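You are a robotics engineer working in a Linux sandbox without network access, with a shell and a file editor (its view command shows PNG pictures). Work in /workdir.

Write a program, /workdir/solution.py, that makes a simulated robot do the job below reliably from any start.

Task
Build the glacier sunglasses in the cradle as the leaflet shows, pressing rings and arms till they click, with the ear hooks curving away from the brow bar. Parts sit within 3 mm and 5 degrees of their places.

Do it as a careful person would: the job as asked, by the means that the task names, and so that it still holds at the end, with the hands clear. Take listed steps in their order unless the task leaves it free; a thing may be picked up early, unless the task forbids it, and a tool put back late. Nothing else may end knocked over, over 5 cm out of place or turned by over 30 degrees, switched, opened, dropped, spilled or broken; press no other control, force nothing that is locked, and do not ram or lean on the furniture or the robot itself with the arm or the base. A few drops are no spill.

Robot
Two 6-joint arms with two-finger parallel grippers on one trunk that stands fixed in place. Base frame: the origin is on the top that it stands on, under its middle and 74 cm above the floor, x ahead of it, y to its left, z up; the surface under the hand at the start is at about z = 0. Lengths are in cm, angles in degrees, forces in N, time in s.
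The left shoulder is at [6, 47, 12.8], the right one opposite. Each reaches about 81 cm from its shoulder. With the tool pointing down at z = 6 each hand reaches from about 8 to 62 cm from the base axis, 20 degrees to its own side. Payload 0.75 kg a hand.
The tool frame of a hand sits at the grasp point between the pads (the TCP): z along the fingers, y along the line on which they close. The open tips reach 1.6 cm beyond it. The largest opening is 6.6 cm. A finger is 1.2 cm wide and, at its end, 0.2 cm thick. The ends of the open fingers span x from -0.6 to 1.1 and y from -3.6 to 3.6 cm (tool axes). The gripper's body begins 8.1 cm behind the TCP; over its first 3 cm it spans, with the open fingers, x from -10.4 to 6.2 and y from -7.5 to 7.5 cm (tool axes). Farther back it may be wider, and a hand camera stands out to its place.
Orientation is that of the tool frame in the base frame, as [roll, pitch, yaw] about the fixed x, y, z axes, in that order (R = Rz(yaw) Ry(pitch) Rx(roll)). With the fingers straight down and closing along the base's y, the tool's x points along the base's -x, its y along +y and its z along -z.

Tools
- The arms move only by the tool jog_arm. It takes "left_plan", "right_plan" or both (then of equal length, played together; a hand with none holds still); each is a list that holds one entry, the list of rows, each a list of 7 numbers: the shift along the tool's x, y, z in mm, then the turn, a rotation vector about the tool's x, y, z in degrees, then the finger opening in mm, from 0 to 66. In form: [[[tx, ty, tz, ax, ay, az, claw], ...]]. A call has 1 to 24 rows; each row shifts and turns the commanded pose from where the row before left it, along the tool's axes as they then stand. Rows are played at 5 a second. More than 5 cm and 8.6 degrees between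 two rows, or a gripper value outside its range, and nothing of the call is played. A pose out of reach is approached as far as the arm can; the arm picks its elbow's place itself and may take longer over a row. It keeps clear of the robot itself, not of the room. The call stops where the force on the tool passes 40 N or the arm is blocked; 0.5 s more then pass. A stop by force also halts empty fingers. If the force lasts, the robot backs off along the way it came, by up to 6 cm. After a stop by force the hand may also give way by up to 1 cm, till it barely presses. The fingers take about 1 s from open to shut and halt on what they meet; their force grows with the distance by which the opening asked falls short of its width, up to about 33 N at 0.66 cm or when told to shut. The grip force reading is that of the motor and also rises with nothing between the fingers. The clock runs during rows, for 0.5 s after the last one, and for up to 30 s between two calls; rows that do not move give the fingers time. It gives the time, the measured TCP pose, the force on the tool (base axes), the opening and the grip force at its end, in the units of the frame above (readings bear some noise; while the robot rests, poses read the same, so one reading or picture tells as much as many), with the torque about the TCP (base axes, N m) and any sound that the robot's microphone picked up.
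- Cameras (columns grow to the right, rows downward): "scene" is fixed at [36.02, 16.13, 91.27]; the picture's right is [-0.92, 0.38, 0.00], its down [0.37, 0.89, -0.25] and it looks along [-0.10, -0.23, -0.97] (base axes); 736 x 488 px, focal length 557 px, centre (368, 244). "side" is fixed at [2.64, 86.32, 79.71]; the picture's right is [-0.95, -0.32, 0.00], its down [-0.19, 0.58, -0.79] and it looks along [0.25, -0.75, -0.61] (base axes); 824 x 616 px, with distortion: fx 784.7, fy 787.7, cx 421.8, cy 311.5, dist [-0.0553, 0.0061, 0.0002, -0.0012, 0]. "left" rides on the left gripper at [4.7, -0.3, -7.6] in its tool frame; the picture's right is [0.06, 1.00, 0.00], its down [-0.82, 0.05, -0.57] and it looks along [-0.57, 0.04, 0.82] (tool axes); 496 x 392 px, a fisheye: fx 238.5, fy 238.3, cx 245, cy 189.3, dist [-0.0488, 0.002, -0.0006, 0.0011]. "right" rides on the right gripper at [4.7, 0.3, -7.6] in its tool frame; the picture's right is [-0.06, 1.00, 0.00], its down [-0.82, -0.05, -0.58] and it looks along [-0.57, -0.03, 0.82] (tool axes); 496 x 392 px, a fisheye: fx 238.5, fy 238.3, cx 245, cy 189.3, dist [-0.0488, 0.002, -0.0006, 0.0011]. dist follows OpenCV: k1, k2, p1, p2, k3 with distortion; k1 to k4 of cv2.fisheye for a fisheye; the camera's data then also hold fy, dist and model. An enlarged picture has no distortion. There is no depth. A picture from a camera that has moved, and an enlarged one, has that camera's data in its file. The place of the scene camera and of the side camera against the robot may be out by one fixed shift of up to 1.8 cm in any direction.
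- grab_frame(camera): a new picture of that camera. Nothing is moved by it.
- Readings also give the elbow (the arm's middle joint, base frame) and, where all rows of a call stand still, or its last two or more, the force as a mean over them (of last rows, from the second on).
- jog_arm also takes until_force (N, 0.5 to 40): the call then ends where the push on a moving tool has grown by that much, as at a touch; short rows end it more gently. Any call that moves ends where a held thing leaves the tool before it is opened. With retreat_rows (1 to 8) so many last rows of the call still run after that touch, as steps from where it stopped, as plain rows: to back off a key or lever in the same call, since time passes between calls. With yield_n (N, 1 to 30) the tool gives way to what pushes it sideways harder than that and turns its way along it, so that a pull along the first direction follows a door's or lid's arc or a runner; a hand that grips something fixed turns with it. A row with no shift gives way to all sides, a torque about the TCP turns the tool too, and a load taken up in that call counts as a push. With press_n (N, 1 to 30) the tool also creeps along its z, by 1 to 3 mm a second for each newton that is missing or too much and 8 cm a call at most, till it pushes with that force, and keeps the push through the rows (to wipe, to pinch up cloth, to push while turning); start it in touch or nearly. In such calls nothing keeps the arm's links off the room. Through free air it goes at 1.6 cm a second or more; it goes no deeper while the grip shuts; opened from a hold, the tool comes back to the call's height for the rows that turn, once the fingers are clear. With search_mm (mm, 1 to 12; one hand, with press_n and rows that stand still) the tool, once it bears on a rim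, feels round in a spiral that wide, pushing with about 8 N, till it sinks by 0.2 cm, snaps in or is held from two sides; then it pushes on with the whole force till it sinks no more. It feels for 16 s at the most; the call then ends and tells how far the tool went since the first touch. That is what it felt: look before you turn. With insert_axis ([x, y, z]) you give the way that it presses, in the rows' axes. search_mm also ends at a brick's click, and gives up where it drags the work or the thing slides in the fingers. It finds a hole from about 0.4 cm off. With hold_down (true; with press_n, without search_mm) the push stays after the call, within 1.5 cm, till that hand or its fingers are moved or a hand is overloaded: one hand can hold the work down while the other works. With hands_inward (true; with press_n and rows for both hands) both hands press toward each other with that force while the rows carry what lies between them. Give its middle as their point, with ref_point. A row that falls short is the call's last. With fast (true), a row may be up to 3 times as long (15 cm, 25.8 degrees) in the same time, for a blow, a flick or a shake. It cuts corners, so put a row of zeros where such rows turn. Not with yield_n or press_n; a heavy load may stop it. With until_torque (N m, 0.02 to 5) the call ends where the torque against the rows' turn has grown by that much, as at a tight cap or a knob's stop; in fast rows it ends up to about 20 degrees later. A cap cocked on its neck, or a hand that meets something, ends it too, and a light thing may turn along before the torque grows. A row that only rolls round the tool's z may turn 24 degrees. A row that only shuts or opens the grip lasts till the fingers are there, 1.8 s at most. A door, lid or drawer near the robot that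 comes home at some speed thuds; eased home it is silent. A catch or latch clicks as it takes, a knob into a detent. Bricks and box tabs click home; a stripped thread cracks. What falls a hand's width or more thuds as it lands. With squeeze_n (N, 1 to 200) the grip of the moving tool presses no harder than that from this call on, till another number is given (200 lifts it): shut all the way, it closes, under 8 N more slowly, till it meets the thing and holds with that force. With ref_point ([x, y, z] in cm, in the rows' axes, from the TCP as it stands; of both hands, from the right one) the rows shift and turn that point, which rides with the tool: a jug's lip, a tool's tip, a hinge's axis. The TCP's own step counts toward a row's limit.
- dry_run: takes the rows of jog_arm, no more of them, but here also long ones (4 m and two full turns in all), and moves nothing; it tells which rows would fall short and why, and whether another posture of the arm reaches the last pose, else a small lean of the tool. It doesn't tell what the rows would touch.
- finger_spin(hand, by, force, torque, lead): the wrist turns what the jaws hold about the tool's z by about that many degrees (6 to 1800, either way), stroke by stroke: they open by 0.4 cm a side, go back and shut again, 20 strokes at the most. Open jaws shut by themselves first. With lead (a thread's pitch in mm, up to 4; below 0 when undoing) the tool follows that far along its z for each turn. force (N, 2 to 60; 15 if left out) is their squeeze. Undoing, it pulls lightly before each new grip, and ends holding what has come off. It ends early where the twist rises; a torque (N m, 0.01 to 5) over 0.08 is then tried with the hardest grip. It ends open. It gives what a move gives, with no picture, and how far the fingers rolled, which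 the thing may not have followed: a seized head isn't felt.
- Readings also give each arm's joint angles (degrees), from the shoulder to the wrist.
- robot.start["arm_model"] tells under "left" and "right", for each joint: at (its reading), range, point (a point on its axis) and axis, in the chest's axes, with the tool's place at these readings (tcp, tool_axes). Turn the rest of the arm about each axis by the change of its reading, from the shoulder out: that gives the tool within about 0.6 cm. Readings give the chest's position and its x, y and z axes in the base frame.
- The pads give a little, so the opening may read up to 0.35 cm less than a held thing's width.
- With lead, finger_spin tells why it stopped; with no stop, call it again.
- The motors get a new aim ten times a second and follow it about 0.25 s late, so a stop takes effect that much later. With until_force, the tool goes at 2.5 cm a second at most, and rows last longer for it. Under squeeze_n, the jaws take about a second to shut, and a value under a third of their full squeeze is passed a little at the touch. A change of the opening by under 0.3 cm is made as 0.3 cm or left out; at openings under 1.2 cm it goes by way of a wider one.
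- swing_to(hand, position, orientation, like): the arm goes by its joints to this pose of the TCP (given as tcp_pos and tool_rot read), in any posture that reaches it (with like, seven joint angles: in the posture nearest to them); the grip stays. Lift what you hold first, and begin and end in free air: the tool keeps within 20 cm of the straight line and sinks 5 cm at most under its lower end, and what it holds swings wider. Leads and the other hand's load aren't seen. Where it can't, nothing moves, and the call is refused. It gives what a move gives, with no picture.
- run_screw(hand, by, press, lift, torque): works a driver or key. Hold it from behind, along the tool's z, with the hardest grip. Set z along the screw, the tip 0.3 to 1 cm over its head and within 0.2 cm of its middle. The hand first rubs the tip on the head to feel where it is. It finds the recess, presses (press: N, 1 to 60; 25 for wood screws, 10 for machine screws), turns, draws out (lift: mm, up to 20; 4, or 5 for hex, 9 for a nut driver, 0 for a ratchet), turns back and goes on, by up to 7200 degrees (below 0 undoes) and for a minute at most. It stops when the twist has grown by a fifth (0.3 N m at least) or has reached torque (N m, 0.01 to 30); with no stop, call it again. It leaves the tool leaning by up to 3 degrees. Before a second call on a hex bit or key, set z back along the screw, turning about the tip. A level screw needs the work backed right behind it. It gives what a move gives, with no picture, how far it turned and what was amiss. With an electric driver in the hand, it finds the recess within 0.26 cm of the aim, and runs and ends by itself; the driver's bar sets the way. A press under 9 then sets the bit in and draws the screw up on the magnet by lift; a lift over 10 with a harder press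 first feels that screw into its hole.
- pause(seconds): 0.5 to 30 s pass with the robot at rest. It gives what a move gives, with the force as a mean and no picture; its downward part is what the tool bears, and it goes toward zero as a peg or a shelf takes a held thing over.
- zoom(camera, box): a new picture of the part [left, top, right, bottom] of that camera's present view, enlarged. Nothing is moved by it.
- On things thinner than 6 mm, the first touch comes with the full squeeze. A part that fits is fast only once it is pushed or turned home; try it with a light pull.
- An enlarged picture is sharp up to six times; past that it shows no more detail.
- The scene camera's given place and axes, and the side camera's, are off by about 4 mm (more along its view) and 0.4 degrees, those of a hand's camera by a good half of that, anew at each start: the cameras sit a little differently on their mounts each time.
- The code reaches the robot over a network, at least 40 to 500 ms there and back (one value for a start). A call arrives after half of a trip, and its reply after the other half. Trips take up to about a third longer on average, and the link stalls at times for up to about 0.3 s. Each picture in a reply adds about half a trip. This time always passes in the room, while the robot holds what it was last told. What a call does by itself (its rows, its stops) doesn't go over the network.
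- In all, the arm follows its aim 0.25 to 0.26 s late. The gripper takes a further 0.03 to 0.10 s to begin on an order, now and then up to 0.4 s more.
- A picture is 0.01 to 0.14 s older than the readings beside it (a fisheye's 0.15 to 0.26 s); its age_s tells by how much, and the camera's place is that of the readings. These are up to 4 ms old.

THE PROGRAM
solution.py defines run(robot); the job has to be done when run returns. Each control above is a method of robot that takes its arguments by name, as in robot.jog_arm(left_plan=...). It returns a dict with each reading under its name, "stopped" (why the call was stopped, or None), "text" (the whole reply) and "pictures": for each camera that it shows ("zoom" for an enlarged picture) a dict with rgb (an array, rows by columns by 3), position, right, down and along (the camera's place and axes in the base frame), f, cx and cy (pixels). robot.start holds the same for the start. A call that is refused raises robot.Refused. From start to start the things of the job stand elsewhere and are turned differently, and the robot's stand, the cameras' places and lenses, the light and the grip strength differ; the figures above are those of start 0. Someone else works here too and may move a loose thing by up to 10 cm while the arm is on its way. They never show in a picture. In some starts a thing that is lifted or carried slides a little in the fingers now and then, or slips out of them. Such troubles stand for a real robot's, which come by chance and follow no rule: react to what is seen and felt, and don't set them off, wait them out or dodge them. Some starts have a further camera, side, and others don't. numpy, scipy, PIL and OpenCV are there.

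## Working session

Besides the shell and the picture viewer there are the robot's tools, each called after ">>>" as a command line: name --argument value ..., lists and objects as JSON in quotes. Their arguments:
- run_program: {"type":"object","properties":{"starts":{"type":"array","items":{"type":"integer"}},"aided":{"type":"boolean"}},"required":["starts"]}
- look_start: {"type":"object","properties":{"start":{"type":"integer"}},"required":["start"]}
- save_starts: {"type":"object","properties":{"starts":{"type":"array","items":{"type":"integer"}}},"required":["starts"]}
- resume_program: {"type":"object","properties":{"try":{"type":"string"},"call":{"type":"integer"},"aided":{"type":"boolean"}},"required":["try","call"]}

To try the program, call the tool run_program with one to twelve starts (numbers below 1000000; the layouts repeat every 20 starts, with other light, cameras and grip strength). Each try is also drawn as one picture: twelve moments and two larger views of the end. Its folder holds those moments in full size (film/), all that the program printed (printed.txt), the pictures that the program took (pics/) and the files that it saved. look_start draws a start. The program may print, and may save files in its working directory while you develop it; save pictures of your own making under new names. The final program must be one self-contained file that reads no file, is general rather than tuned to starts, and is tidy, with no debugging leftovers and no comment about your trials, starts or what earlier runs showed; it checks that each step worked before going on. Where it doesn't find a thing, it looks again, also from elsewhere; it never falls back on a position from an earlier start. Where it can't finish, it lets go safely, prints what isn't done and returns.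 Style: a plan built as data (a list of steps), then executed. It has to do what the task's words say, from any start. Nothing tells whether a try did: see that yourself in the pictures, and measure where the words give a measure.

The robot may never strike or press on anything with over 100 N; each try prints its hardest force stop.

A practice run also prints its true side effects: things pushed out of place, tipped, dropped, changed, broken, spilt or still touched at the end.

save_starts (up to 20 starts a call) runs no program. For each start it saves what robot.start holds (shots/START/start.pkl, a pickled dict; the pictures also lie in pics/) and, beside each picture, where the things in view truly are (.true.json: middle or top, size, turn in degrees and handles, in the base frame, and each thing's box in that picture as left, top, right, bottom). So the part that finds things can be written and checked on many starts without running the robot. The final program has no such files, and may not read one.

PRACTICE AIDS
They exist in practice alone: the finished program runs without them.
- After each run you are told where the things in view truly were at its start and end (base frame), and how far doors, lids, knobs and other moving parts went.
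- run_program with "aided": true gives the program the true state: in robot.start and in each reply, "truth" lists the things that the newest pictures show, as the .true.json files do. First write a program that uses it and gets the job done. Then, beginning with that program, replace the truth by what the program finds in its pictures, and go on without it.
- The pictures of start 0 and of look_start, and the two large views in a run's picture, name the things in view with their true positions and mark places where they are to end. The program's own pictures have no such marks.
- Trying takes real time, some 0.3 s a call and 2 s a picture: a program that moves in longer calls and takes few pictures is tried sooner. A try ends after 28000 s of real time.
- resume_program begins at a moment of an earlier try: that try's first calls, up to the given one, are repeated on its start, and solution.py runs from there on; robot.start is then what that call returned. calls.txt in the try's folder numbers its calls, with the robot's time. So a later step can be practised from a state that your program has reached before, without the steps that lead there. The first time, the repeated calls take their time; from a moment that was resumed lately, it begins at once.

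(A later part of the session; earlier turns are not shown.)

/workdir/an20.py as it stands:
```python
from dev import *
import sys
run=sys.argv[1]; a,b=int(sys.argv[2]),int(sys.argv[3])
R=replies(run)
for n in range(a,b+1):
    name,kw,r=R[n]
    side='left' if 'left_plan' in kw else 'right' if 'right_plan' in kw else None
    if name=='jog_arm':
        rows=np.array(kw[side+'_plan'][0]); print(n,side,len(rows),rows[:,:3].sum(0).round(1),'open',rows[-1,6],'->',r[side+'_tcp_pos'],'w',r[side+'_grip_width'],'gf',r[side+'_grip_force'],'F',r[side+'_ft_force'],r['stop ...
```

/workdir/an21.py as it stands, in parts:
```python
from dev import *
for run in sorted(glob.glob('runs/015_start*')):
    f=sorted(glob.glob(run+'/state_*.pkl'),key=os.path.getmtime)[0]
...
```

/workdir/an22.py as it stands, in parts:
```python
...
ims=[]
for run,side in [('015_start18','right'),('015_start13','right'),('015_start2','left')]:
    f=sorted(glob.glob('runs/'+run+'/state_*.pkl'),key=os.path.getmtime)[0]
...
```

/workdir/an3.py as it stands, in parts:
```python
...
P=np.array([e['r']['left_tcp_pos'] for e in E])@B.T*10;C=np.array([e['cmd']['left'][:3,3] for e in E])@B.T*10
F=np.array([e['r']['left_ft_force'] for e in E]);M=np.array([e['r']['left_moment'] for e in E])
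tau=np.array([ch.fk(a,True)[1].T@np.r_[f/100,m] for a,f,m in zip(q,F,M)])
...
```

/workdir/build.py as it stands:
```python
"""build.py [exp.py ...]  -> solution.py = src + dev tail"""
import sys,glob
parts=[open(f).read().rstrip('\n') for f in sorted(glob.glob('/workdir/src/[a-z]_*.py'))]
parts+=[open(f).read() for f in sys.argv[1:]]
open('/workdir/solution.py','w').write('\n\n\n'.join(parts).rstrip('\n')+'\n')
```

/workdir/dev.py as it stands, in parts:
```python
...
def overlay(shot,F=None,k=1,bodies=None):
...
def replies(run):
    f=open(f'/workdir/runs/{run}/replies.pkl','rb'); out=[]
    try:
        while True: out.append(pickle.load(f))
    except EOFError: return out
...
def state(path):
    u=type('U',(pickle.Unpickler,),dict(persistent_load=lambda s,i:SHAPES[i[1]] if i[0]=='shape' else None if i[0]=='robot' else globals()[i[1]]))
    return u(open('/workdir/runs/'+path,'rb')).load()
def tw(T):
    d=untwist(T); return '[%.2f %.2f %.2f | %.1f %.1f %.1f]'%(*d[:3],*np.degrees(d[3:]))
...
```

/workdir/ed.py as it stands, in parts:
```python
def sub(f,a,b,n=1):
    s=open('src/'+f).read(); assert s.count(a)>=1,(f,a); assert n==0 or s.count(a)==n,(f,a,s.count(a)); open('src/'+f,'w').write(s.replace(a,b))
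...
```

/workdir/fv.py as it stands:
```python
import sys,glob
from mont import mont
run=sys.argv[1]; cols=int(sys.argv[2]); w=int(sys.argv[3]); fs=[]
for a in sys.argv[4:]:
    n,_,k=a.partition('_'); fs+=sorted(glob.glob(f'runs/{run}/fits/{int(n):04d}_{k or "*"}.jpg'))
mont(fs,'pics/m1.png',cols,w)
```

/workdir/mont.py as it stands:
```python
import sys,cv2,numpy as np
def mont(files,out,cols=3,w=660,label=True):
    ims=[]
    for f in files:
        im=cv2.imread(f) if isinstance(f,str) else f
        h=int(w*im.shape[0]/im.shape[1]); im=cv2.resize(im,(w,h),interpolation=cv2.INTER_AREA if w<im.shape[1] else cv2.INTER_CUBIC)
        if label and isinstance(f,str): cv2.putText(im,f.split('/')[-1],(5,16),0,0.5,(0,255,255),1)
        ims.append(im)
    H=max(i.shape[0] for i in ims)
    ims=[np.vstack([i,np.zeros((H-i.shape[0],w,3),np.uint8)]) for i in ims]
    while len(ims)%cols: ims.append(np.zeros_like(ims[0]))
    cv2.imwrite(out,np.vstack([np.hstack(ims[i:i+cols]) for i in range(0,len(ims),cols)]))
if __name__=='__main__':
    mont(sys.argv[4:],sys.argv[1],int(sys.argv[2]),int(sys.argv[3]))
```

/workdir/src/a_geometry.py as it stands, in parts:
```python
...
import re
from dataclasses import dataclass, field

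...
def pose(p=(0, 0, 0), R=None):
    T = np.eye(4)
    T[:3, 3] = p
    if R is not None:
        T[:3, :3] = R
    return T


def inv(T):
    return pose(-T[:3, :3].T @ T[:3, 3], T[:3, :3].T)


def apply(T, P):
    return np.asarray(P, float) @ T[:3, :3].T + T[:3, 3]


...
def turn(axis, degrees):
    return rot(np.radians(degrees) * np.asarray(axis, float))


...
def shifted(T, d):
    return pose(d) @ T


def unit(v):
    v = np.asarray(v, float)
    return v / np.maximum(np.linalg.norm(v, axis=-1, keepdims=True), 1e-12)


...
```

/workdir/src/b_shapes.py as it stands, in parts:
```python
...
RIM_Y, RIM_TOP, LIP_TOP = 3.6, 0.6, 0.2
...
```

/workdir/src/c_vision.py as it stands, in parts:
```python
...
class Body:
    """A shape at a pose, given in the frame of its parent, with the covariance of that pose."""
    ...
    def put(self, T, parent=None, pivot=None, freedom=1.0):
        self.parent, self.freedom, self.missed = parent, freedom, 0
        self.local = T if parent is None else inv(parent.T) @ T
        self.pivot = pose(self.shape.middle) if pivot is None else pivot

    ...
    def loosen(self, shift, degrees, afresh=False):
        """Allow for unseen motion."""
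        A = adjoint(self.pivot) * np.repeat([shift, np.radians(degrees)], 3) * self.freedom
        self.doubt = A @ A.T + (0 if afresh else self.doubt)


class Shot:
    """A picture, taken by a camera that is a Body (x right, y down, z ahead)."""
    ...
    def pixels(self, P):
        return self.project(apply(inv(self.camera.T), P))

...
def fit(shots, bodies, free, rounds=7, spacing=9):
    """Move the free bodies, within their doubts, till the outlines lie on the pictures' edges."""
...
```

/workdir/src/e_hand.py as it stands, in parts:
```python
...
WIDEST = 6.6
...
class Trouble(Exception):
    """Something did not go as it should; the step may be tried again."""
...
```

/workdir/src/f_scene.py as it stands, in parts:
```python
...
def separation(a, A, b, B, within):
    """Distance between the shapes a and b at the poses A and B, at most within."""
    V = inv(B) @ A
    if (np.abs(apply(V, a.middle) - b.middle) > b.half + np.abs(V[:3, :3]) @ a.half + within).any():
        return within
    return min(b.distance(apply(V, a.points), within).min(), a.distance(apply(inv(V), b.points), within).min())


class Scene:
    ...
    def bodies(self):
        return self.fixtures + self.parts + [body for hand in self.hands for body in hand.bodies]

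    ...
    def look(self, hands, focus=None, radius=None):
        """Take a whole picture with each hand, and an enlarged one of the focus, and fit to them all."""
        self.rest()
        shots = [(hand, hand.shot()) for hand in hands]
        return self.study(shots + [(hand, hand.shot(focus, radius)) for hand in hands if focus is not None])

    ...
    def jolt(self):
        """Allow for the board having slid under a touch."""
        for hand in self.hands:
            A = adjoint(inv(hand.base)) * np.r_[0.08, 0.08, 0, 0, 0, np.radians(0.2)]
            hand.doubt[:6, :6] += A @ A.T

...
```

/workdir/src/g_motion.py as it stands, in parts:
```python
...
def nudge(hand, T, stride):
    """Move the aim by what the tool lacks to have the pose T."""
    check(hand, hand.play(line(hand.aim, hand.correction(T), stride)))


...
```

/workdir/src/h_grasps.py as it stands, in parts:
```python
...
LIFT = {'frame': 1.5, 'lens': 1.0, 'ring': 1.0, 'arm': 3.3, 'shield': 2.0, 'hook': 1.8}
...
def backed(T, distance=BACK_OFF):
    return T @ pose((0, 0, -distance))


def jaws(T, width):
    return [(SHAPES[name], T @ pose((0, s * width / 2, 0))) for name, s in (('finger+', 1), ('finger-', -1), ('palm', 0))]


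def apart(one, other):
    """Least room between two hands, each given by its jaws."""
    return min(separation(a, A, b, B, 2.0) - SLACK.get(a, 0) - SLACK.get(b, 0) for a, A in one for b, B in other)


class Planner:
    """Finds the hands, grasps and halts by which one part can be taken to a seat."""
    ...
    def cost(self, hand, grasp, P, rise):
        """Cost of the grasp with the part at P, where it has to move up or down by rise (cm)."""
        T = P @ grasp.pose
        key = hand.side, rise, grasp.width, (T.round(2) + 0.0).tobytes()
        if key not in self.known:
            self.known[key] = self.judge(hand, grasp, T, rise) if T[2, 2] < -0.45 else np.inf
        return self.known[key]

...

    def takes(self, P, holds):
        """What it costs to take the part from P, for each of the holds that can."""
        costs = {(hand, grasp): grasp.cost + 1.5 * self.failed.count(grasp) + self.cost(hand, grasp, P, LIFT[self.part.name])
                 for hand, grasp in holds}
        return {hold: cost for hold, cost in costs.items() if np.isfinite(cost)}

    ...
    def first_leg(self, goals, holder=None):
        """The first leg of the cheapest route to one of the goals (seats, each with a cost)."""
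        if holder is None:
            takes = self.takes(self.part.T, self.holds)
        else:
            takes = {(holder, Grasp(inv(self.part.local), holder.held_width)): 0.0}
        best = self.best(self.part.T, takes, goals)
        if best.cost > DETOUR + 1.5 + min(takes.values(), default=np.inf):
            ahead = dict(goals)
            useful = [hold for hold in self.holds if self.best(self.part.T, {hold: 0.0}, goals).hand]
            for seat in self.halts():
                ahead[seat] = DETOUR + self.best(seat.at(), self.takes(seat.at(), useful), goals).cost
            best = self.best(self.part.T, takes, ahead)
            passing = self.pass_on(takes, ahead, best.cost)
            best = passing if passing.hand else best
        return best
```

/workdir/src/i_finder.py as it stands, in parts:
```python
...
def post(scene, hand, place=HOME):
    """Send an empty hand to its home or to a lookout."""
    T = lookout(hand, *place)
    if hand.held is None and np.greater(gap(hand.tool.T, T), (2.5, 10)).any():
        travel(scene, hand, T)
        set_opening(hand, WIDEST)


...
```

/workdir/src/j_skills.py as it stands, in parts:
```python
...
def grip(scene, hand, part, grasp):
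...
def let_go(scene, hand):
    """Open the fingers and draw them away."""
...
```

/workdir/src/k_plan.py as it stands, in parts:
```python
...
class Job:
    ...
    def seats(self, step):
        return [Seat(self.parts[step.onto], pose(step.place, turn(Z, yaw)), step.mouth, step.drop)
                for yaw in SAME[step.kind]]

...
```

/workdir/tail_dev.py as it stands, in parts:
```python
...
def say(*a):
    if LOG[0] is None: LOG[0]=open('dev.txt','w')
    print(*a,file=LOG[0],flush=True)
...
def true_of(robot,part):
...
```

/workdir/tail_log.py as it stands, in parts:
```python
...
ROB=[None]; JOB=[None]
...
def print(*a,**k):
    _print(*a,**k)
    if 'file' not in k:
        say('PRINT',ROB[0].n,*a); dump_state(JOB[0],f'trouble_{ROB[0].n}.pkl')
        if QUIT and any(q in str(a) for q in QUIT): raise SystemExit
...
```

```bash
cd /workdir && sed -n '1,4p;252,256p' runs/015_start1/calls.txt | cut -c1-140; ls runs/015_start1/*.pkl | tr '\n' ' '; python - <<'E'
from dev import *
R=replies('015_start1'); print([ (n,R[n][0]) for n in range(250,256)])
print([ (t['name'],t['centre']) for t in R[0]['truth']])
E
ls runs/015_start0/fits | tail -3; python fv.py 015_start0 3 520 $(ls runs/015_start0/fits | tail -12 | head -1 | cut -c1-4)
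```

```text
1 0.1 s grab_frame
2 1.4 s pause
3 1.5 s grab_frame
4 1.6 s grab_frame
252 433.8 s grab_frame
253 433.9 s zoom
254 438.9 s jog_arm
255 444.3 s jog_arm
256 445.9 s jog_arm
runs/015_start1/replies.pkl runs/015_start1/state_101.pkl runs/015_start1/state_1027.pkl runs/015_start1/state_1142.pkl runs/015_start1/state_1269.pkl runs/015_start1/state_1376.pkl runs/015_start1/state_1487.pkl runs/015_start1/state_1604.pkl runs/015_start1/state_1732.pkl runs/015_start1/state_204.pkl runs/015_start1/state_253.pkl runs/015_start1/state_371.pkl runs/015_start1/state_498.pkl runs/015_start1/state_612.pkl runs/015_start1/state_764.pkl runs/015_start1/state_874.pkl runs/015_start1/trouble_1080.pkl runs/015_start1/trouble_1312.pkl runs/015_start1/trouble_1541.pkl runs/015_start1/trouble_1774.pkl runs/015_start1/trouble_1798.pkl runs/015_start1/trouble_212.pkl runs/015_start1/trouble_304.pkl runs/015_start1/trouble_552.pkl runs/015_start1/trouble_815.pkl [(250, 'grab_frame'), (251, 'pause'), (252, 'grab_frame'), (253, 'zoom'), (254, 'jog_arm'), (255, 'jog_arm')]
[('glacier frame', [39.2, 21.7, 2.2]), ('dark lens', [31.0, 26.2, 1.9]), ('side shield', [41.9, 3.8, 2.1]), ('ear hook', [41.1, -15.3, 3.7]), ('dark lens', [31.0, 17.2, 1.9]), ('side shield', [41.5, -10.3, 2.1]), ('ear hook', [41.1, -19.8, 3.7]), ('lens ring', [31.0, -8.8, 1.9]), ('temple arm', [42.7, 7.8, 6.4]), ('lens ring', [31.0, -17.8, 1.9]), ('temple arm', [42.7, 1.8, 6.4]), ('frame cradle', [33.0, 4.7, 1.9]), ('small parts board', [35.5, 4.7, 1.7]), ('glacier sunglasses leaflet', [59.6, 9.5, 13.3]), ('purple t-shirt', [38.2, 63.3, 4.8])]
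0618_1.jpg
0624_0.jpg
0624_1.jpg
```

View /workdir/pics/m1.png

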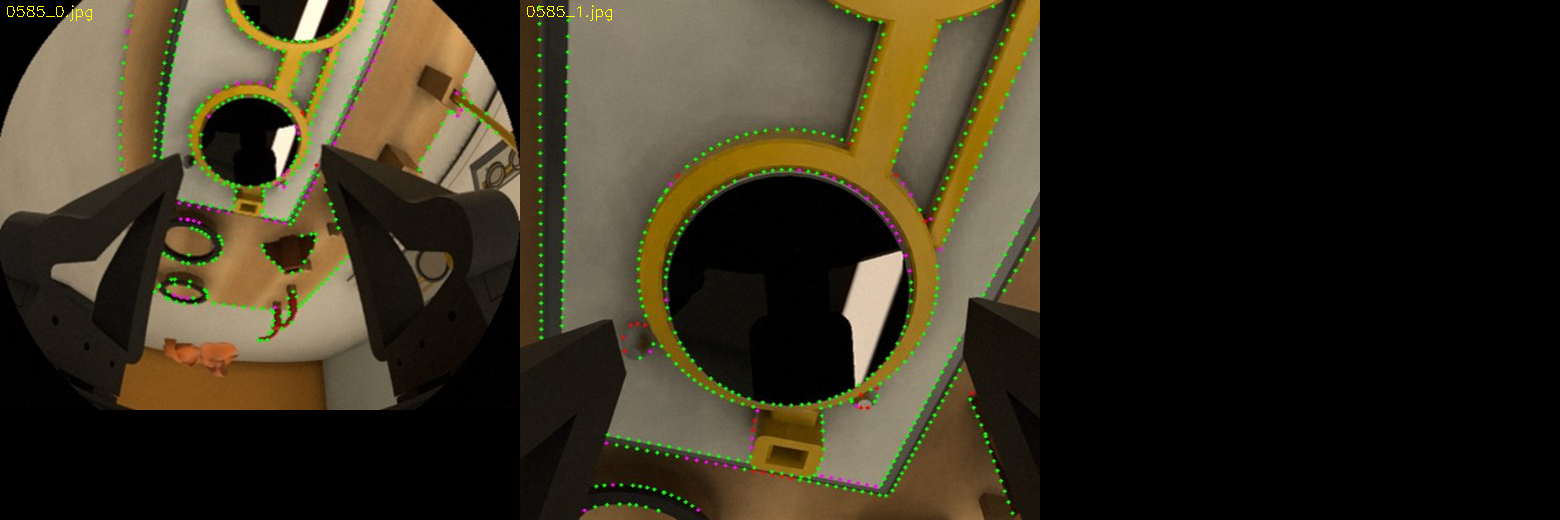

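```bash
cd /workdir && python - <<'E'
from dev import *
for run in sorted(glob.glob('runs/015_start*')):
    R=replies(run[5:]); out={}
    for r in [R[0]]+[x[2] for x in R[1:]]:
        for t in r.get('truth') or []:
            if t['name'] in('frame cradle','small parts board'): out.setdefault(t['name'][:5],[]).append((*t['centre'][:2],t['yaw']))
    print(run[9:],{k:(v[0],v[-1]) for k,v in out.items()})
E
cat > cfg.py <<'E'
RESUME='015_start1/state_253.pkl'
def HOOK(job,step):
    sc=job.scene; part=job.parts[step.name]; frame=job.parts['frame']
    leg=Planner(sc,part).first_leg(dict.fromkeys(job.seats(step),0.0)); h=leg.hand
    post(sc,h.partner); grip(sc,h,part,leg.grasp)
    way=unit((part.middle-apply(frame.T,(0.8,7.05,0)))*(1,1,0)); T0=h.tool.T
    for k in range(10):
        nudge(h,shifted(h.tool.T,0.3*way),0.1); frame.loosen(0.1,1); sc.jolt(); sc.look([h],part.middle,5)
        say('PULL',k,(h.tool.T-T0)[:3,3],ROB[0].last[h.side+'_ft_force'] if h.side+'_ft_force' in ROB[0].last else '',tw(inv(frame.T)@part.T),true_of(ROB[0],part),'|',true_of(ROB[0],frame),ROB[0].origin)
    raise SystemExit
E
python build.py tail_dev.py tail_log.py cfg.py
```

```text
start0 {'frame': ((33.0, -0.3, -90.0), (32.9, -0.5, -90.0)), 'small': ((35.5, -0.3, -90.0), (35.4, -0.4, -90.0))}
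start1 {'frame': ((33.0, 4.7, -90.0), (32.7, 5.1, -89.0)), 'small': ((35.5, 4.7, -90.0), (35.5, 4.8, -90.0))}
start11 {'frame': ((33.0, -0.3, -90.0), (33.0, -0.3, -90.0)), 'small': ((35.5, -0.3, -90.0), (35.5, -0.3, -90.0))}
start13 {'frame': ((33.0, -0.3, -90.0), (32.8, 0.1, -89.0)), 'small': ((35.5, -0.3, -90.0), (35.3, -0.1, -90.0))}
start18 {'frame': ((33.0, -5.3, -90.0), (33.0, -5.3, -90.0)), 'small': ((35.5, -5.3, -90.0), (35.5, -5.3, -90.0))}
start2 {'frame': ((33.0, -0.3, -90.0), (32.8, -0.1, -89.0)), 'small': ((35.5, -0.3, -90.0), (35.5, -0.3, -90.0))}
start4 {'frame': ((33.0, 4.7, -90.0), (33.0, 4.7, -90.0)), 'small': ((35.5, 4.7, -90.0), (35.5, 4.7, -90.0))}
start5 {'frame': ((33.0, -0.3, -90.0), (32.8, -0.4, -90.0)), 'small': ((35.5, -0.3, -90.0), (35.2, -0.5, -90.0))}
start6 {'frame': ((33.0, -5.3, -90.0), (32.2, -6.3, -93.0)), 'small': ((35.5, -5.3, -90.0), (35.4, -5.2, -90.0))}
start9 {'frame': ((33.0, 4.7, -90.0), (32.9, 4.6, -90.0)), 'small': ((35.5, 4.7, -90.0), (35.3, 4.6, -90.0))}
```

>>> resume_program --try "015_start1" --call 253 --aided true

```text
start 1: the program ran to its end; ended at 533 s after 75 calls; force stops 0; side effects: gl cradle is still touched; gl lens0 is still touched; picture: runs/016_start1/film.png
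truly, at the start (base frame, cm): glacier frame middle [39.2, 21.7, 2.2], turned -34.0 degrees; dark lens middle [31.0, 26.2, 1.9], turned -90.0 degrees; side shield middle [41.9, 3.8, 2.1], turned 92.0 degrees; ear hook middle [41.1, -15.3, 3.7], turned -90.0 degrees; dark lens middle [31.0, 17.2, 1.9], turned -90.0 degrees; side shield middle [41.5, -10.3, 2.1], turned -90.0 degrees; ear hook middle [41.1, -19.8, 3.7], turned -90.0 degrees; lens ring middle [31.0, -8.8, 1.9], turned -90.0 degrees; temple arm middle [42.7, 7.8, 6.4], turned -90.0 degrees; lens ring middle [31.0, -17.8, 1.9], turned -90.0 degrees; temple arm middle [42.7, 1.8, 6.4], turned -90.0 degrees; frame cradle middle [33.0, 4.7, 1.9], turned -90.0 degrees; small parts board middle [35.5, 4.7, 1.7], turned -90.0 degrees; glacier sunglasses leaflet middle [59.6, 9.5, 13.3], turned -91.0 degrees; purple t-shirt middle [38.2, 63.3, 4.8], its own corners (two of the hem, then the upper outer ends) [[37.4, 72.7, 0.8], [40.1, 62.3, 0.6], [25.3, 71.4, 1.6], [44.2, 70.3, 0.5]], the middle of its top edge [35.0, 52.3, 0.9], 12% lying open
truly, at the end (base frame, cm): glacier frame middle [31.7, 6.5, 3.3], turned -88.0 degrees; dark lens middle [30.6, 15.8, 2.8], turned -144.0 degrees; side shield middle [40.8, 5.3, 2.1], turned 92.0 degrees; ear hook middle [40.0, -13.8, 3.7], turned -90.0 degrees; dark lens middle [29.8, 18.7, 1.9], turned -90.0 degrees; side shield middle [40.4, -8.8, 2.1], turned -90.0 degrees; ear hook middle [40.0, -18.3, 3.7], turned -90.0 degrees; lens ring middle [29.9, -7.3, 1.9], turned -90.0 degrees; temple arm middle [41.6, 9.5, 6.3], turned -90.0 degrees; lens ring middle [29.9, -16.3, 1.9], turned -90.0 degrees; temple arm middle [41.6, 3.5, 6.3], turned -90.0 degrees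; frame cradle middle [31.7, 6.5, 1.9], turned -89.0 degrees; small parts board middle [34.4, 6.2, 1.7], turned -90.0 degrees; glacier sunglasses leaflet middle [59.6, 9.5, 13.3], turned -91.0 degrees; orange cloth middle [35.7, -52.7, 2.0], its own corners [[30.0, -47.7, 0.1], [26.6, -54.2, 0.8], [45.3, -55.8, 0.1], [40.5, -43.5, 0.1]], 23% lying open
```

```bash
cd /workdir && grep PULL runs/016_start1/dev.txt | cut -c1-200; python an20.py 016_start1 20 75 | grep "open 0" | cut -c1-120
```

```text
PULL 0 [0.01 0.   0.01]  [-0.82 9.35 0.08 | -1.8 -1.9 146.2] TRUE -1.0 9.3 2.8 yaw -55 tilt 2 ERR -0.1 0.0 0.0 | TRUE 0.0 0.0 3.3 yaw 1 tilt 2 ERR -0.0 0.0 0.1 [33.   4.7  0. ]
PULL 1 [-0.03  0.06  0.02]  [-0.84 9.37 0.12 | -1.5 -1.9 146.3] TRUE -1.1 9.4 2.8 yaw -54 tilt 2 ERR 0.0 -0.0 0.0 | TRUE 0.0 0.1 3.4 yaw 2 tilt 2 ERR 0.0 -0.0 0.0 [33.   4.7  0. ]
PULL 2 [-0.04  0.1   0.03]  [-0.84 9.37 0.12 | -1.5 -1.7 146.2] TRUE -1.1 9.3 2.8 yaw -54 tilt 2 ERR -0.0 0.1 0.0 | TRUE 0.0 0.1 3.4 yaw 2 tilt 2 ERR 0.0 0.0 0.0 [32.9  4.9  0. ]
PULL 3 [-0.06  0.14  0.03]  [-0.84 9.37 0.11 | -1.5 -1.5 146.0] TRUE -1.1 9.3 2.8 yaw -54 tilt 2 ERR -0.0 0.2 0.0 | TRUE 0.1 0.1 3.4 yaw 2 tilt 2 ERR -0.1 0.0 0.0 [32.7  5.1  0. ]
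PULL 4 [-0.07  0.2   0.03]  [-0.84 9.36 0.10 | -1.5 -1.6 145.8] TRUE -1.1 9.4 2.8 yaw -54 tilt 2 ERR -0.0 0.1 0.0 | TRUE 0.0 0.1 3.4 yaw 2 tilt 2 ERR 0.0 0.1 0.0 [32.5  5.4  0. ]
PULL 5 [-0.07  0.23  0.05]  [-0.83 9.36 0.08 | -1.6 -1.2 145.6] TRUE -1.2 9.3 2.8 yaw -54 tilt 2 ERR 0.1 0.2 0.0 | TRUE 0.0 0.0 3.4 yaw 2 tilt 2 ERR 0.0 0.2 0.0 [32.4  5.6  0. ]
PULL 6 [-0.08  0.26  0.05]  [-0.83 9.36 0.10 | -1.5 -1.3 145.5] TRUE -1.1 9.3 2.8 yaw -54 tilt 2 ERR -0.1 0.3 0.0 | TRUE 0.0 0.1 3.4 yaw 2 tilt 2 ERR 0.0 0.2 0.1 [32.2  5.8  0. ]
PULL 7 [-0.09  0.3   0.06]  [-0.83 9.36 0.08 | -1.3 -1.1 145.4] TRUE -1.1 9.4 2.8 yaw -54 tilt 2 ERR -0.1 0.2 0.0 | TRUE 0.1 0.1 3.4 yaw 2 tilt 2 ERR -0.1 0.2 0.1 [32.  6.  0.]
PULL 8 [-0.11  0.35  0.07]  [-0.83 9.36 0.09 | -1.3 -1.3 145.3] TRUE -1.1 9.4 2.8 yaw -54 tilt 2 ERR -0.1 0.3 0.1 | TRUE 0.1 0.1 3.4 yaw 2 tilt 2 ERR -0.1 0.3 0.1 [31.8  6.3  0. ]
PULL 9 [-0.12  0.38  0.08]  [-0.83 9.37 0.11 | -1.4 -1.5 145.1] TRUE -0.9 9.3 2.8 yaw -55 tilt 2 ERR -0.3 0.4 0.1 | TRUE 0.0 0.0 3.3 yaw 1 tilt 2 ERR -0.0 0.4 0.2 [31.7  6.5  0. ]
34 left 2 [0. 0. 0.] open 0.0 -> [31.86, 13.71, 4.12] w 4.44 gf 13.5 F [2.3, -1.7, 5.2]  []
36 left 3 [ 2.3 -1.9 -0.1] open 0.0 -> [31.85, 13.72, 4.12] w 4.44 gf 13.5 F [8.3, -9.2, 4.0]  []
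40 left 3 [ 2.3 -1.9 -0.1] open 0.0 -> [31.8, 13.76, 4.15] w 4.44 gf 13.4 F [10.5, -11.5, 3.2]  []
44 left 3 [ 2.3 -1.9 -0.1] open 0.0 -> [31.64, 13.97, 4.15] w 4.44 gf 13.3 F [10.0, -14.0, 2.3]  []
48 left 3 [ 2.3 -1.9 -0.1] open 0.0 -> [31.51, 14.17, 4.15] w 4.44 gf 13.4 F [10.9, -12.9, 4.0]  []
52 left 3 [ 2.3 -1.9 -0.1] open 0.0 -> [31.26, 14.47, 4.15] w 4.44 gf 13.4 F [10.2, -13.3, 2.2]  []
56 left 3 [ 2.3 -1.9 -0.1] open 0.0 -> [31.13, 14.61, 4.16] w 4.44 gf 13.3 F [9.0, -13.1, 2.2]  []
60 left 3 [ 2.3 -1.9 -0.1] open 0.0 -> [30.94, 14.87, 4.15] w 4.44 gf 12.9 F [9.2, -13.9, 3.2]  []
64 left 3 [ 2.3 -1.9 -0.1] open 0.0 -> [30.76, 15.09, 4.16] w 4.44 gf 12.6 F [10.1, -13.7, 2.1]  []
68 left 3 [ 2.3 -1.9 -0.1] open 0.0 -> [30.56, 15.4, 4.15] w 4.44 gf 13.8 F [10.0, -13.3, 2.7]  []
72 left 3 [ 2.3 -1.9 -0.1] open 0.0 -> [30.43, 15.53, 4.13] w 4.44 gf 13.7 F [10.4, -13.9, 2.7]  []
```

```bash
cd /workdir && grep -v "cand\|look@" runs/015_start5/dev.txt | awk '/#### left hook/{p=1} p' | cut -c1-150 | grep -v "first_leg\|advance" | head -48;  grep -v "cand\|look@" runs/015_start9/dev.txt | awk '/#### left hook/{p=1} p' | cut -c1-150 | grep  "line_up\|touch_down\|DONE\|FINAL.*hook"
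```

```text
#### left hook @1047 t=1979
grip@1047 hook [9.10 -24.55 1.46 | 0.7 -1.9 -0.3]
 =behold@1054 hook [9.15 -24.56 1.51 | 0.6 -2.7 -0.6] TRUE 7.9 -24.6 3.7 yaw 0 tilt 3 ERR 0.3 0.0 -0.0
 =behold@1061 hook [9.16 -24.62 1.54 | 0.2 -2.8 -0.7] TRUE 7.9 -24.6 3.7 yaw 0 tilt 3 ERR 0.3 -0.0 0.0
 =grip@1073 [-0.03 -0.00 0.17 | 0.0 -0.1 -0.0] F5 w0.86 c4
 =behold@1081 hook [-0.09 0.00 -0.23 | -0.1 0.2 0.1] TRUE 8.2 -24.4 5.7 yaw -1 tilt 2 ERR 0.2 -0.1 0.1
 =behold@1086 hook [-0.10 0.00 -0.22 | -0.1 0.0 0.1] TRUE -0.8 7.0 18.9 yaw 1 tilt 4 ERR -0.1 -0.1 0.1
 =behold@1097 hook [-0.10 0.00 -0.18 | -0.2 1.3 0.2] TRUE 0.0 7.0 17.5 yaw 0 tilt 3 ERR -0.1 0.0 0.1
 =behold@1109 hook [-0.12 -0.00 -0.14 | -0.2 2.1 0.2] TRUE -0.1 7.0 17.0 yaw 1 tilt 2 ERR -0.1 0.1 0.2
 =behold@1121 hook [-0.12 -0.00 -0.13 | -0.3 2.3 0.3] TRUE -0.2 6.9 17.2 yaw 0 tilt 1 ERR 0.0 0.1 0.1
 =behold@1130 hook [-0.11 -0.00 -0.12 | -0.4 2.8 0.3] TRUE -0.3 7.0 17.1 yaw 1 tilt 1 ERR 0.0 0.0 0.1
 =line_up@1130 2 [0.04 -0.01 2.29 | -0.5 -0.1 -0.1]
 =touch_down@1142 [0.07 0.22 0.02 | 0.5 -0.3 -0.3] F9 w0.82 c4
let_go@1143 right
 =behold@1157 hook [0.04 0.00 9.61 | -0.8 -1.0 -2.7] TRUE -0.3 7.1 14.8 yaw -5 tilt 1 ERR -0.0 -0.1 0.1
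DONE left hook [0.04 0.00 9.61 | -0.8 -1.0 -2.7] TRUE -0.3 7.1 14.8 yaw -5 tilt 1 ERR -0.0 -0.1 0.1
#### right hook @1157 t=2208
grip@1159 hook [9.14 -20.09 1.53 | -0.1 -2.6 0.1]
 =behold@1166 hook [9.17 -20.06 1.56 | 0.0 -2.4 0.2] TRUE 7.9 -20.1 3.7 yaw 0 tilt 3 ERR 0.3 0.0 0.0
 =behold@1171 hook [9.22 -20.07 1.58 | -0.1 -1.9 0.4] TRUE 7.9 -20.1 3.7 yaw 0 tilt 3 ERR 0.4 0.0 0.1
 =grip@1176 [-0.04 0.00 0.04 | -0.0 -0.0 -0.0] F8 w0.59 c4
 =behold@1184 hook [0.09 0.00 -0.11 | 0.0 -2.5 0.0] TRUE 8.0 -20.0 5.7 yaw 0 tilt 3 ERR 0.5 0.0 0.1
 =behold@1189 hook [0.12 0.00 -0.14 | 0.0 -3.4 0.1] TRUE -0.7 -7.2 19.3 yaw 1 tilt 3 ERR 0.2 -0.1 0.3
 =behold@1197 hook [0.07 0.00 -0.06 | 0.0 -2.8 0.1] TRUE -0.4 -7.0 17.9 yaw 1 tilt 4 ERR 0.2 -0.0 0.2
 =behold@1209 hook [0.04 -0.00 -0.04 | 0.0 -1.1 0.1] TRUE -0.2 -7.2 16.7 yaw 1 tilt 3 ERR 0.1 0.0 0.2
 =behold@1221 hook [0.02 -0.00 -0.05 | 0.0 -0.6 0.1] TRUE -0.2 -7.1 17.1 yaw 1 tilt 2 ERR 0.1 -0.0 0.1
 =line_up@1221 2 [0.02 0.04 2.32 | -0.2 -0.5 0.0]
 =touch_down@1232 [0.07 0.13 0.05 | 0.2 -0.8 0.1] F9 w0.63 c4
let_go@1233 right
 =behold@1247 hook [0.04 0.03 9.69 | -0.3 -2.1 -0.5] TRUE -0.2 -7.0 14.8 yaw 1 tilt 3 ERR 0.1 -0.1 0.2
DONE right hook [0.04 0.03 9.69 | -0.3 -2.1 -0.5] TRUE -0.2 -7.0 14.8 yaw 1 tilt 3 ERR 0.1 -0.1 0.2
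inspect@1247 
 =inspect@1267 
FINAL frame [-0.02 -0.00 2.66 | 0.3 -0.1 0.9] TRUE 0.0 0.0 3.2 yaw 1 tilt 0 ERR -0.0 -0.0 0.1
FINAL left lens [0.04 3.69 0.17 | -0.3 0.8 0.2] TRUE -0.1 3.6 2.9 yaw 2 tilt 0 ERR 0.1 0.1 0.1
FINAL right lens [-0.01 -3.57 0.23 | 1.1 -0.5 -0.4] TRUE 0.0 -3.6 2.9 yaw -1 tilt 0 ERR 0.0 0.0 0.1
FINAL left ring [0.00 3.61 0.33 | 0.2 0.4 -0.4] TRUE -0.1 3.6 3.3 yaw -1 tilt 0 ERR 0.0 -0.0 -0.0
FINAL right ring [0.01 -3.62 0.36 | 1.0 0.5 -0.3] TRUE 0.0 -3.6 3.3 yaw 1 tilt 0 ERR 0.0 -0.0 -0.0
FINAL left arm [0.80 7.04 0.39 | 0.0 0.1 0.0] TRUE 0.7 7.0 8.8 yaw 1 tilt 0 ERR -0.0 0.0 0.0
FINAL right arm [0.80 -7.06 0.44 | 0.0 0.1 0.0] TRUE 0.8 -7.1 8.8 yaw 1 tilt 0 ERR 0.1 0.0 0.0
FINAL left shield [0.03 0.04 0.75 | 0.8 0.2 0.3] TRUE 0.7 7.0 5.3 yaw 1 tilt 0 ERR -0.0 0.1 0.0
FINAL right shield [-0.00 0.01 0.83 | -0.4 -0.3 -0.6] TRUE 0.8 -7.0 5.3 yaw 0 tilt 0 ERR 0.1 -0.0 0.1
FINAL left hook [0.03 0.00 9.60 | -0.5 -1.1 -2.9] TRUE -0.3 7.1 14.8 yaw -4 tilt 2 ERR 0.1 -0.0 0.1
FINAL right hook [0.04 0.03 9.66 | -0.4 -2.0 -0.2] TRUE -0.2 -7.0 14.8 yaw 1 tilt 3 ERR 0.2 -0.1 0.1
PRINT 1268 The sunglasses are built.
 =line_up@1091 2 [0.01 -0.01 2.31 | -0.2 0.1 0.1]
 =touch_down@1109 [0.10 0.25 -0.02 | 1.9 -0.7 -0.0] F8 w0.88 c4
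DONE left hook [0.05 -0.02 9.63 | -2.6 -2.5 0.4] TRUE -0.3 7.1 14.8 yaw 2 tilt 4 ERR -0.0 -0.1 0.1
 =line_up@1188 2 [0.00 0.02 2.48 | 0.3 -0.0 0.3]
 =touch_down@1200 [0.07 0.10 -0.03 | 0.7 -0.4 0.3] F9 w0.60 c4
DONE right hook [0.05 -0.00 9.61 | 0.1 -1.6 0.2] TRUE 0.0 -7.0 14.8 yaw 1 tilt 2 ERR 0.1 -0.2 0.1
FINAL left hook [0.05 -0.03 9.62 | -2.3 -2.6 0.6] TRUE -0.4 7.1 14.8 yaw 2 tilt 3 ERR -0.1 -0.1 0.0
FINAL right hook [0.04 -0.02 9.62 | -0.1 -1.6 0.0] TRUE 0.0 -7.0 14.8 yaw 1 tilt 2 ERR -0.0 -0.2 0.1
```

```bash
cd /workdir && cat > an23.py <<'E'
from dev import *
import sys
j=state(sys.argv[1]); sc=j.scene; p=j.parts[sys.argv[2]]
shots=[]
for rgb,f,c,fe,T in sc.last:
    s=Shot(dict(rgb=rgb,f=f[0],fy=f[1],cx=c[0]+.5,cy=c[1]+.5,model='fisheye' if fe is not None else None,dist=fe),Body('c',None,T)); shots.append(s)
L=p.local.copy(); print(tw(L))
for yaw in(0,-3,-6,3):
    p.local=L@pose(R=turn(Z,yaw)); p.loosen(.05,4,afresh=True)
    F=fit(shots,sc.bodies(),[p],spacing=4); print(yaw,tw(p.local),F.found[p],F.sought[p],np.degrees(np.sqrt(np.diag(p.doubt)[3:])))
ims=[]
for s in shots[2:]:
    u=s.pixels(p.middle).astype(int)*2; im=np.pad(overlay(s,F,2),((350,350),(350,350),(0,0))); ims.append(im[u[1]:u[1]+700,u[0]:u[0]+700])
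cv2.imwrite('pics/m1.png',np.hstack(ims))
E
python an23.py 015_start5/state_1157.pkl 'left hook'
```

```text
[0.04 0.00 9.61 | -0.8 -1.0 -2.7]
0 [0.04 0.01 9.61 | -0.1 -1.2 -5.4] 381 415 [0.238 0.135 0.522]
-3 [0.04 0.01 9.61 | -0.1 -1.2 -5.6] 385 425 [0.233 0.134 0.536]
-6 [0.04 0.01 9.61 | -0.0 -1.2 -5.7] 384 424 [0.233 0.135 0.539]
3 [0.04 0.01 9.61 | -0.4 -1.1 -4.7] 392 429 [0.223 0.135 0.491]
```

View /workdir/pics/m1.png

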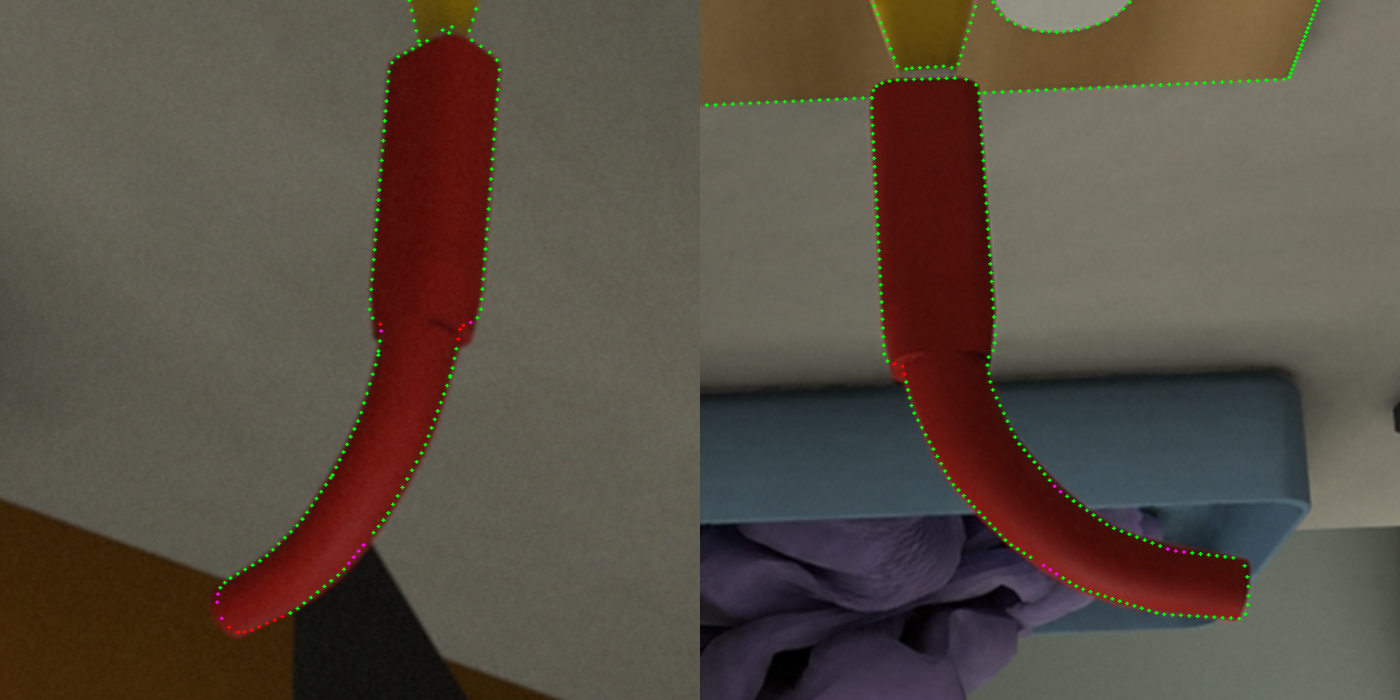

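```bash
cd /workdir
cat >> src/j_skills.py <<'E'


def wedged(part, other):
    """Whether a part is a lens whose edge is caught in a socket of the other, the frame."""
    return ((part.name, other.name) == ('lens', 'frame') and abs(apply(inv(other.T), part.middle)[1]) > RIM_Y + 2
            and separation(part.shape, part.T, other.shape, other.T, 1.0) < 0.05)


def pull_out(scene, lens, frame):
    """Take a wedged lens in one hand and pull it free, while the other holds the frame where it lies."""
    def room(one, other):
        A, B = lens.T @ one.pose, frame.T @ other.pose
        return min(apart(jaws(A, one.width), jaws(T, WIDEST)) for T in (B, backed(B)))

    takes = [Planner(scene, part).takes(part.T).items() for part in (lens, frame)]
    for ((hand, one), _), ((helper, other), _) in sorted(itertools.product(*takes), key=lambda p: p[0][1] + p[1][1]):
        if hand is not helper and room(one, other) > 0.7:
            break
    else:
        raise Trouble('the hands can not take the wedged lens and the frame together')
    host, away = frame.parent, unit((lens.middle - min(apply(frame.T, frame.shape.corners), key=lambda p: np.linalg.norm(p - lens.middle))) * (1, 1, 0))
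    post(scene, helper)
    grip(scene, hand, lens, replace(one, squeeze=33.0))
    grip(scene, helper, frame, replace(other, squeeze=33.0))
    for k in range(12):
        nudge(hand, shifted(hand.tool.T, 0.3 * away), 0.1)
        lens.loosen(0.1, 1); frame.loosen(0.05, 1); scene.jolt(); F = ROB[0].last['left_ft_force'], ROB[0].last['right_ft_force']; scene.look(scene.hands, lens.middle, 5)
        say('PULL', k, F, tw(inv(frame.T) @ lens.T), tw(lens.local), true_of(ROB[0], lens), '|', true_of(ROB[0], frame), ROB[0].origin)
        if separation(lens.shape, lens.T, frame.shape, frame.T, 1.0) > 0.7: break
    frame.put(frame.T, host)
    let_go(scene, helper)
E
python - <<'E'
from ed import *
sub('a_geometry','from dataclasses import dataclass, field','from dataclasses import dataclass, field, replace')
sub('h_grasps','''    def takes(self, P, holds):
        """What it costs to take the part from P, for each of the holds that can."""
        costs = {(hand, grasp): grasp.cost + 1.5 * self.failed.count(grasp) + self.cost(hand, grasp, P, LIFT[self.part.name])
                 for hand, grasp in holds}
''','''    def takes(self, P, holds=None):
        """What it costs to take the part from P, for each of the holds that can."""
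        lift = LIFT[self.part.name]
        costs = {(hand, grasp): grasp.cost + 1.5 * self.failed.count(grasp) + self.cost(hand, grasp, P, lift)
                 for hand, grasp in (self.holds if holds is None else holds)}
''')
sub('h_grasps','self.takes(self.part.T, self.holds)','self.takes(self.part.T)')
E
cat > cfg.py <<'E'
RESUME='015_start1/state_253.pkl'
def HOOK(job,step):
    sc=job.scene; part=job.parts[step.name]; frame=job.parts['frame']
    say('WEDGED',wedged(part,frame),separation(part.shape, part.T, frame.shape, frame.T, 1.0))
    pull_out(sc,part,frame)
    raise SystemExit
E
cat ed.py; python build.py tail_dev.py tail_log.py cfg.py
```

```text
def sub(f,a,b,n=1):
    s=open('src/'+f).read(); assert s.count(a)>=1,(f,a); assert n==0 or s.count(a)==n,(f,a,s.count(a)); open('src/'+f,'w').write(s.replace(a,b))
def between(f,a,b,new):
    s=open('src/'+f).read(); i=s.index(a); j=s.index(b,i) if b else len(s); open('src/'+f,'w').write(s[:i]+new+s[j:])Traceback (most recent call last):
  File "<stdin>", line 2, in <module>
  File "/workdir/ed.py", line 2, in sub
    s=open('src/'+f).read(); assert s.count(a)>=1,(f,a); assert n==0 or s.count(a)==n,(f,a,s.count(a)); open('src/'+f,'w').write(s.replace(a,b))
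      ~~~~^^^^^^^^^^
FileNotFoundError: [Errno 2] No such file or directory: 'src/a_geometry'
```

```bash
cd /workdir && cat > ed.py <<'E'
import glob
def _p(f): return glob.glob('src/'+f[0]+'_*.py')[0]
def sub(f,a,b,n=1):
    s=open(_p(f)).read(); assert s.count(a)>=1,(f,a); assert n==0 or s.count(a)==n,(f,a,s.count(a)); open(_p(f),'w').write(s.replace(a,b))
def between(f,a,b,new):
    s=open(_p(f)).read(); i=s.index(a); j=s.index(b,i) if b else len(s); open(_p(f),'w').write(s[:i]+new+s[j:])
E
python - <<'E'
from ed import *
sub('a','from dataclasses import dataclass, field','from dataclasses import dataclass, field, replace')
sub('h','''    def takes(self, P, holds):
        """What it costs to take the part from P, for each of the holds that can."""
        costs = {(hand, grasp): grasp.cost + 1.5 * self.failed.count(grasp) + self.cost(hand, grasp, P, LIFT[self.part.name])
                 for hand, grasp in holds}
''','''    def takes(self, P, holds=None):
        """What it costs to take the part from P, for each of the holds that can."""
        lift = LIFT[self.part.name]
        costs = {(hand, grasp): grasp.cost + 1.5 * self.failed.count(grasp) + self.cost(hand, grasp, P, lift)
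                 for hand, grasp in (self.holds if holds is None else holds)}
''')
sub('h','self.takes(self.part.T, self.holds)','self.takes(self.part.T)')
E
python build.py tail_dev.py tail_log.py cfg.py
```

```text
(no output)
```

>>> resume_program --try "015_start1" --call 253 --aided true

```text
start 1: the program ran to its end; ended at 571 s after 120 calls; force stops 0; side effects: gl lens0 is still touched; picture: runs/017_start1/film.png
truly, at the start (base frame, cm): glacier frame middle [39.2, 21.7, 2.2], turned -34.0 degrees; dark lens middle [31.0, 26.2, 1.9], turned -90.0 degrees; side shield middle [41.9, 3.8, 2.1], turned 92.0 degrees; ear hook middle [41.1, -15.3, 3.7], turned -90.0 degrees; dark lens middle [31.0, 17.2, 1.9], turned -90.0 degrees; side shield middle [41.5, -10.3, 2.1], turned -90.0 degrees; ear hook middle [41.1, -19.8, 3.7], turned -90.0 degrees; lens ring middle [31.0, -8.8, 1.9], turned -90.0 degrees; temple arm middle [42.7, 7.8, 6.4], turned -90.0 degrees; lens ring middle [31.0, -17.8, 1.9], turned -90.0 degrees; temple arm middle [42.7, 1.8, 6.4], turned -90.0 degrees; frame cradle middle [33.0, 4.7, 1.9], turned -90.0 degrees; small parts board middle [35.5, 4.7, 1.7], turned -90.0 degrees; glacier sunglasses leaflet middle [59.6, 9.5, 13.3], turned -91.0 degrees; purple t-shirt middle [38.2, 63.3, 4.8], its own corners (two of the hem, then the upper outer ends) [[37.4, 72.7, 0.8], [40.1, 62.3, 0.6], [25.3, 71.4, 1.6], [44.2, 70.3, 0.5]], the middle of its top edge [35.0, 52.3, 0.9], 12% lying open
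truly, at the end (base frame, cm): glacier frame middle [31.9, 5.7, 3.2], turned -87.0 degrees; dark lens middle [30.4, 16.6, 2.4], turned -144.0 degrees; side shield middle [40.9, 4.6, 2.1], turned 93.0 degrees; ear hook middle [40.3, -14.5, 3.7], turned -89.0 degrees; dark lens middle [29.8, 17.9, 1.9], turned -89.0 degrees; side shield middle [40.6, -9.5, 2.1], turned -89.0 degrees; ear hook middle [40.3, -19.0, 3.7], turned -89.0 degrees; lens ring middle [30.1, -8.1, 1.9], turned -89.0 degrees; temple arm middle [41.6, 8.7, 6.4], turned -89.0 degrees; lens ring middle [30.2, -17.1, 1.9], turned -89.0 degrees; temple arm middle [41.7, 2.7, 6.4], turned -89.0 degrees; frame cradle middle [31.8, 5.6, 1.9], turned -89.0 degrees; small parts board middle [34.5, 5.5, 1.7], turned -89.0 degrees; glacier sunglasses leaflet middle [59.6, 9.5, 13.3], turned -91.0 degrees
```

```bash
cd /workdir && grep -v "look@" runs/017_start1/dev.txt | cut -c1-260 | sed 's/ERR[^|]*//g' | tail -24
```

```text
WEDGED True -0.18440980468715562
grip@269 lens [-0.99 9.28 2.83 | 0.0 -2.9 -114.2]
 =behold@274 lens [-0.99 9.26 2.84 | 1.0 -3.0 -114.4] TRUE -1.0 9.3 2.9 yaw -55 tilt 1 
 =behold@281 lens [-1.00 9.27 2.81 | 1.3 -2.7 -114.4] TRUE -1.0 9.3 2.9 yaw -55 tilt 1 
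 =advance@284 -1.0 0.21 True F5 w5.68 c0
 =grip@287 [-0.05 0.05 0.11 | -0.2 -0.5 0.2] F3 w4.42 c0
grip@287 frame [-0.06 -0.04 2.68 | -0.1 0.0 0.8]
 =behold@292 frame [-0.04 -0.06 2.73 | -0.2 0.2 1.5] TRUE -0.1 0.0 3.3 yaw 2 tilt 1 
 =behold@299 frame [-0.05 -0.09 2.78 | -0.5 0.3 1.5] TRUE -0.1 -0.1 3.3 yaw 2 tilt 1 
 =advance@301 -1.0 0.35 True F4 w6.60 c0
 =grip@303 [0.04 -0.01 0.05 | 0.1 0.2 0.2] F2 w5.39 c0
PULL 0 ([5.9, -8.9, 6.9], [-0.8, -1.8, 2.1]) [-0.81 9.33 0.14 | 0.3 -4.8 -116.3] [0.13 -0.00 1.35 | -176.1 -31.4 4.8] TRUE -1.1 9.2 2.8 yaw -55 tilt 2 | TRUE -0.1 -0.1 3.3 yaw 1 tilt 1 
PULL 1 ([8.9, -12.6, 3.3], [0.1, -0.6, 3.7]) [-0.81 9.33 0.12 | 0.1 -6.0 -116.5] [0.13 -0.00 1.34 | -175.7 -31.7 5.5] TRUE -1.1 9.2 2.8 yaw -55 tilt 3 | TRUE -0.1 -0.1 3.3 yaw 1 tilt 1 
PULL 2 ([11.0, -14.7, 2.4], [0.8, 0.2, 1.6]) [-0.81 9.33 0.15 | -0.0 -6.5 -116.7] [0.14 -0.00 1.33 | -175.6 -31.9 5.7] TRUE -1.1 9.2 2.8 yaw -55 tilt 3 | TRUE -0.1 -0.1 3.3 yaw 2 tilt 1 
PULL 3 ([10.7, -16.6, 1.1], [-0.1, 2.3, 1.4]) [-0.83 9.35 0.16 | 0.1 -6.5 -116.9] [0.15 -0.01 1.32 | -175.5 -32.1 5.4] TRUE -1.1 9.3 2.8 yaw -55 tilt 3 | TRUE 0.0 -0.1 3.3 yaw 2 tilt 1 
PULL 4 ([9.8, -16.9, 0.0], [-1.8, 2.5, 1.3]) [-0.83 9.36 0.17 | 0.2 -6.1 -116.8] [0.15 -0.01 1.32 | -175.7 -31.6 4.9] TRUE -1.2 9.3 2.8 yaw -55 tilt 2 | TRUE -0.1 -0.1 3.3 yaw 2 tilt 1 
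PULL 5 ([10.1, -18.1, -0.3], [-2.4, 2.9, 1.5]) [-0.83 9.39 0.18 | 0.7 -5.9 -116.7] [0.15 -0.01 1.32 | -175.8 -31.1 4.3] TRUE -1.0 9.3 2.8 yaw -56 tilt 2 | TRUE -0.1 0.0 3.3 yaw 1 tilt 1 
PULL 6 ([10.7, -19.1, -0.4], [-0.9, 3.7, 0.3]) [-0.83 9.43 0.17 | 1.5 -5.9 -117.3] [0.14 0.00 1.33 | -175.7 -31.4 3.7] TRUE -1.0 9.3 2.8 yaw -56 tilt 2 | TRUE -0.1 -0.1 3.3 yaw 1 tilt 1 
PULL 7 ([11.0, -20.3, 0.6], [-1.0, 4.2, 0.7]) [-0.87 9.45 0.13 | 1.9 -6.1 -116.8] [0.15 0.00 1.32 | -175.8 -30.8 3.1] TRUE -1.1 9.4 2.8 yaw -56 tilt 2 | TRUE -0.1 0.0 3.3 yaw 1 tilt 1 
PULL 8 ([9.5, -19.2, 0.7], [-0.4, 5.2, 0.3]) [-0.99 9.47 0.06 | 2.4 -7.0 -115.3] [0.15 0.00 1.32 | -175.9 -29.9 3.1] TRUE -1.1 9.4 2.8 yaw -56 tilt 2 | TRUE 0.0 0.0 3.3 yaw 2 tilt 1 
PULL 9 ([5.9, -7.9, -1.3], [-1.6, 2.6, 2.1]) [-0.90 11.06 -0.62 | 1.5 -5.7 -114.3] [0.09 0.02 1.42 | -176.3 -29.9 4.7] TRUE -1.0 10.9 2.3 yaw -55 tilt 6 | TRUE -0.0 -0.1 3.3 yaw 2 tilt 1 
let_go@363 right
 =advance@369 1.0 1.00 True F-5 w5.90 c0
 =advance@373 1.0 1.50 True F-7 w6.60 c0
```

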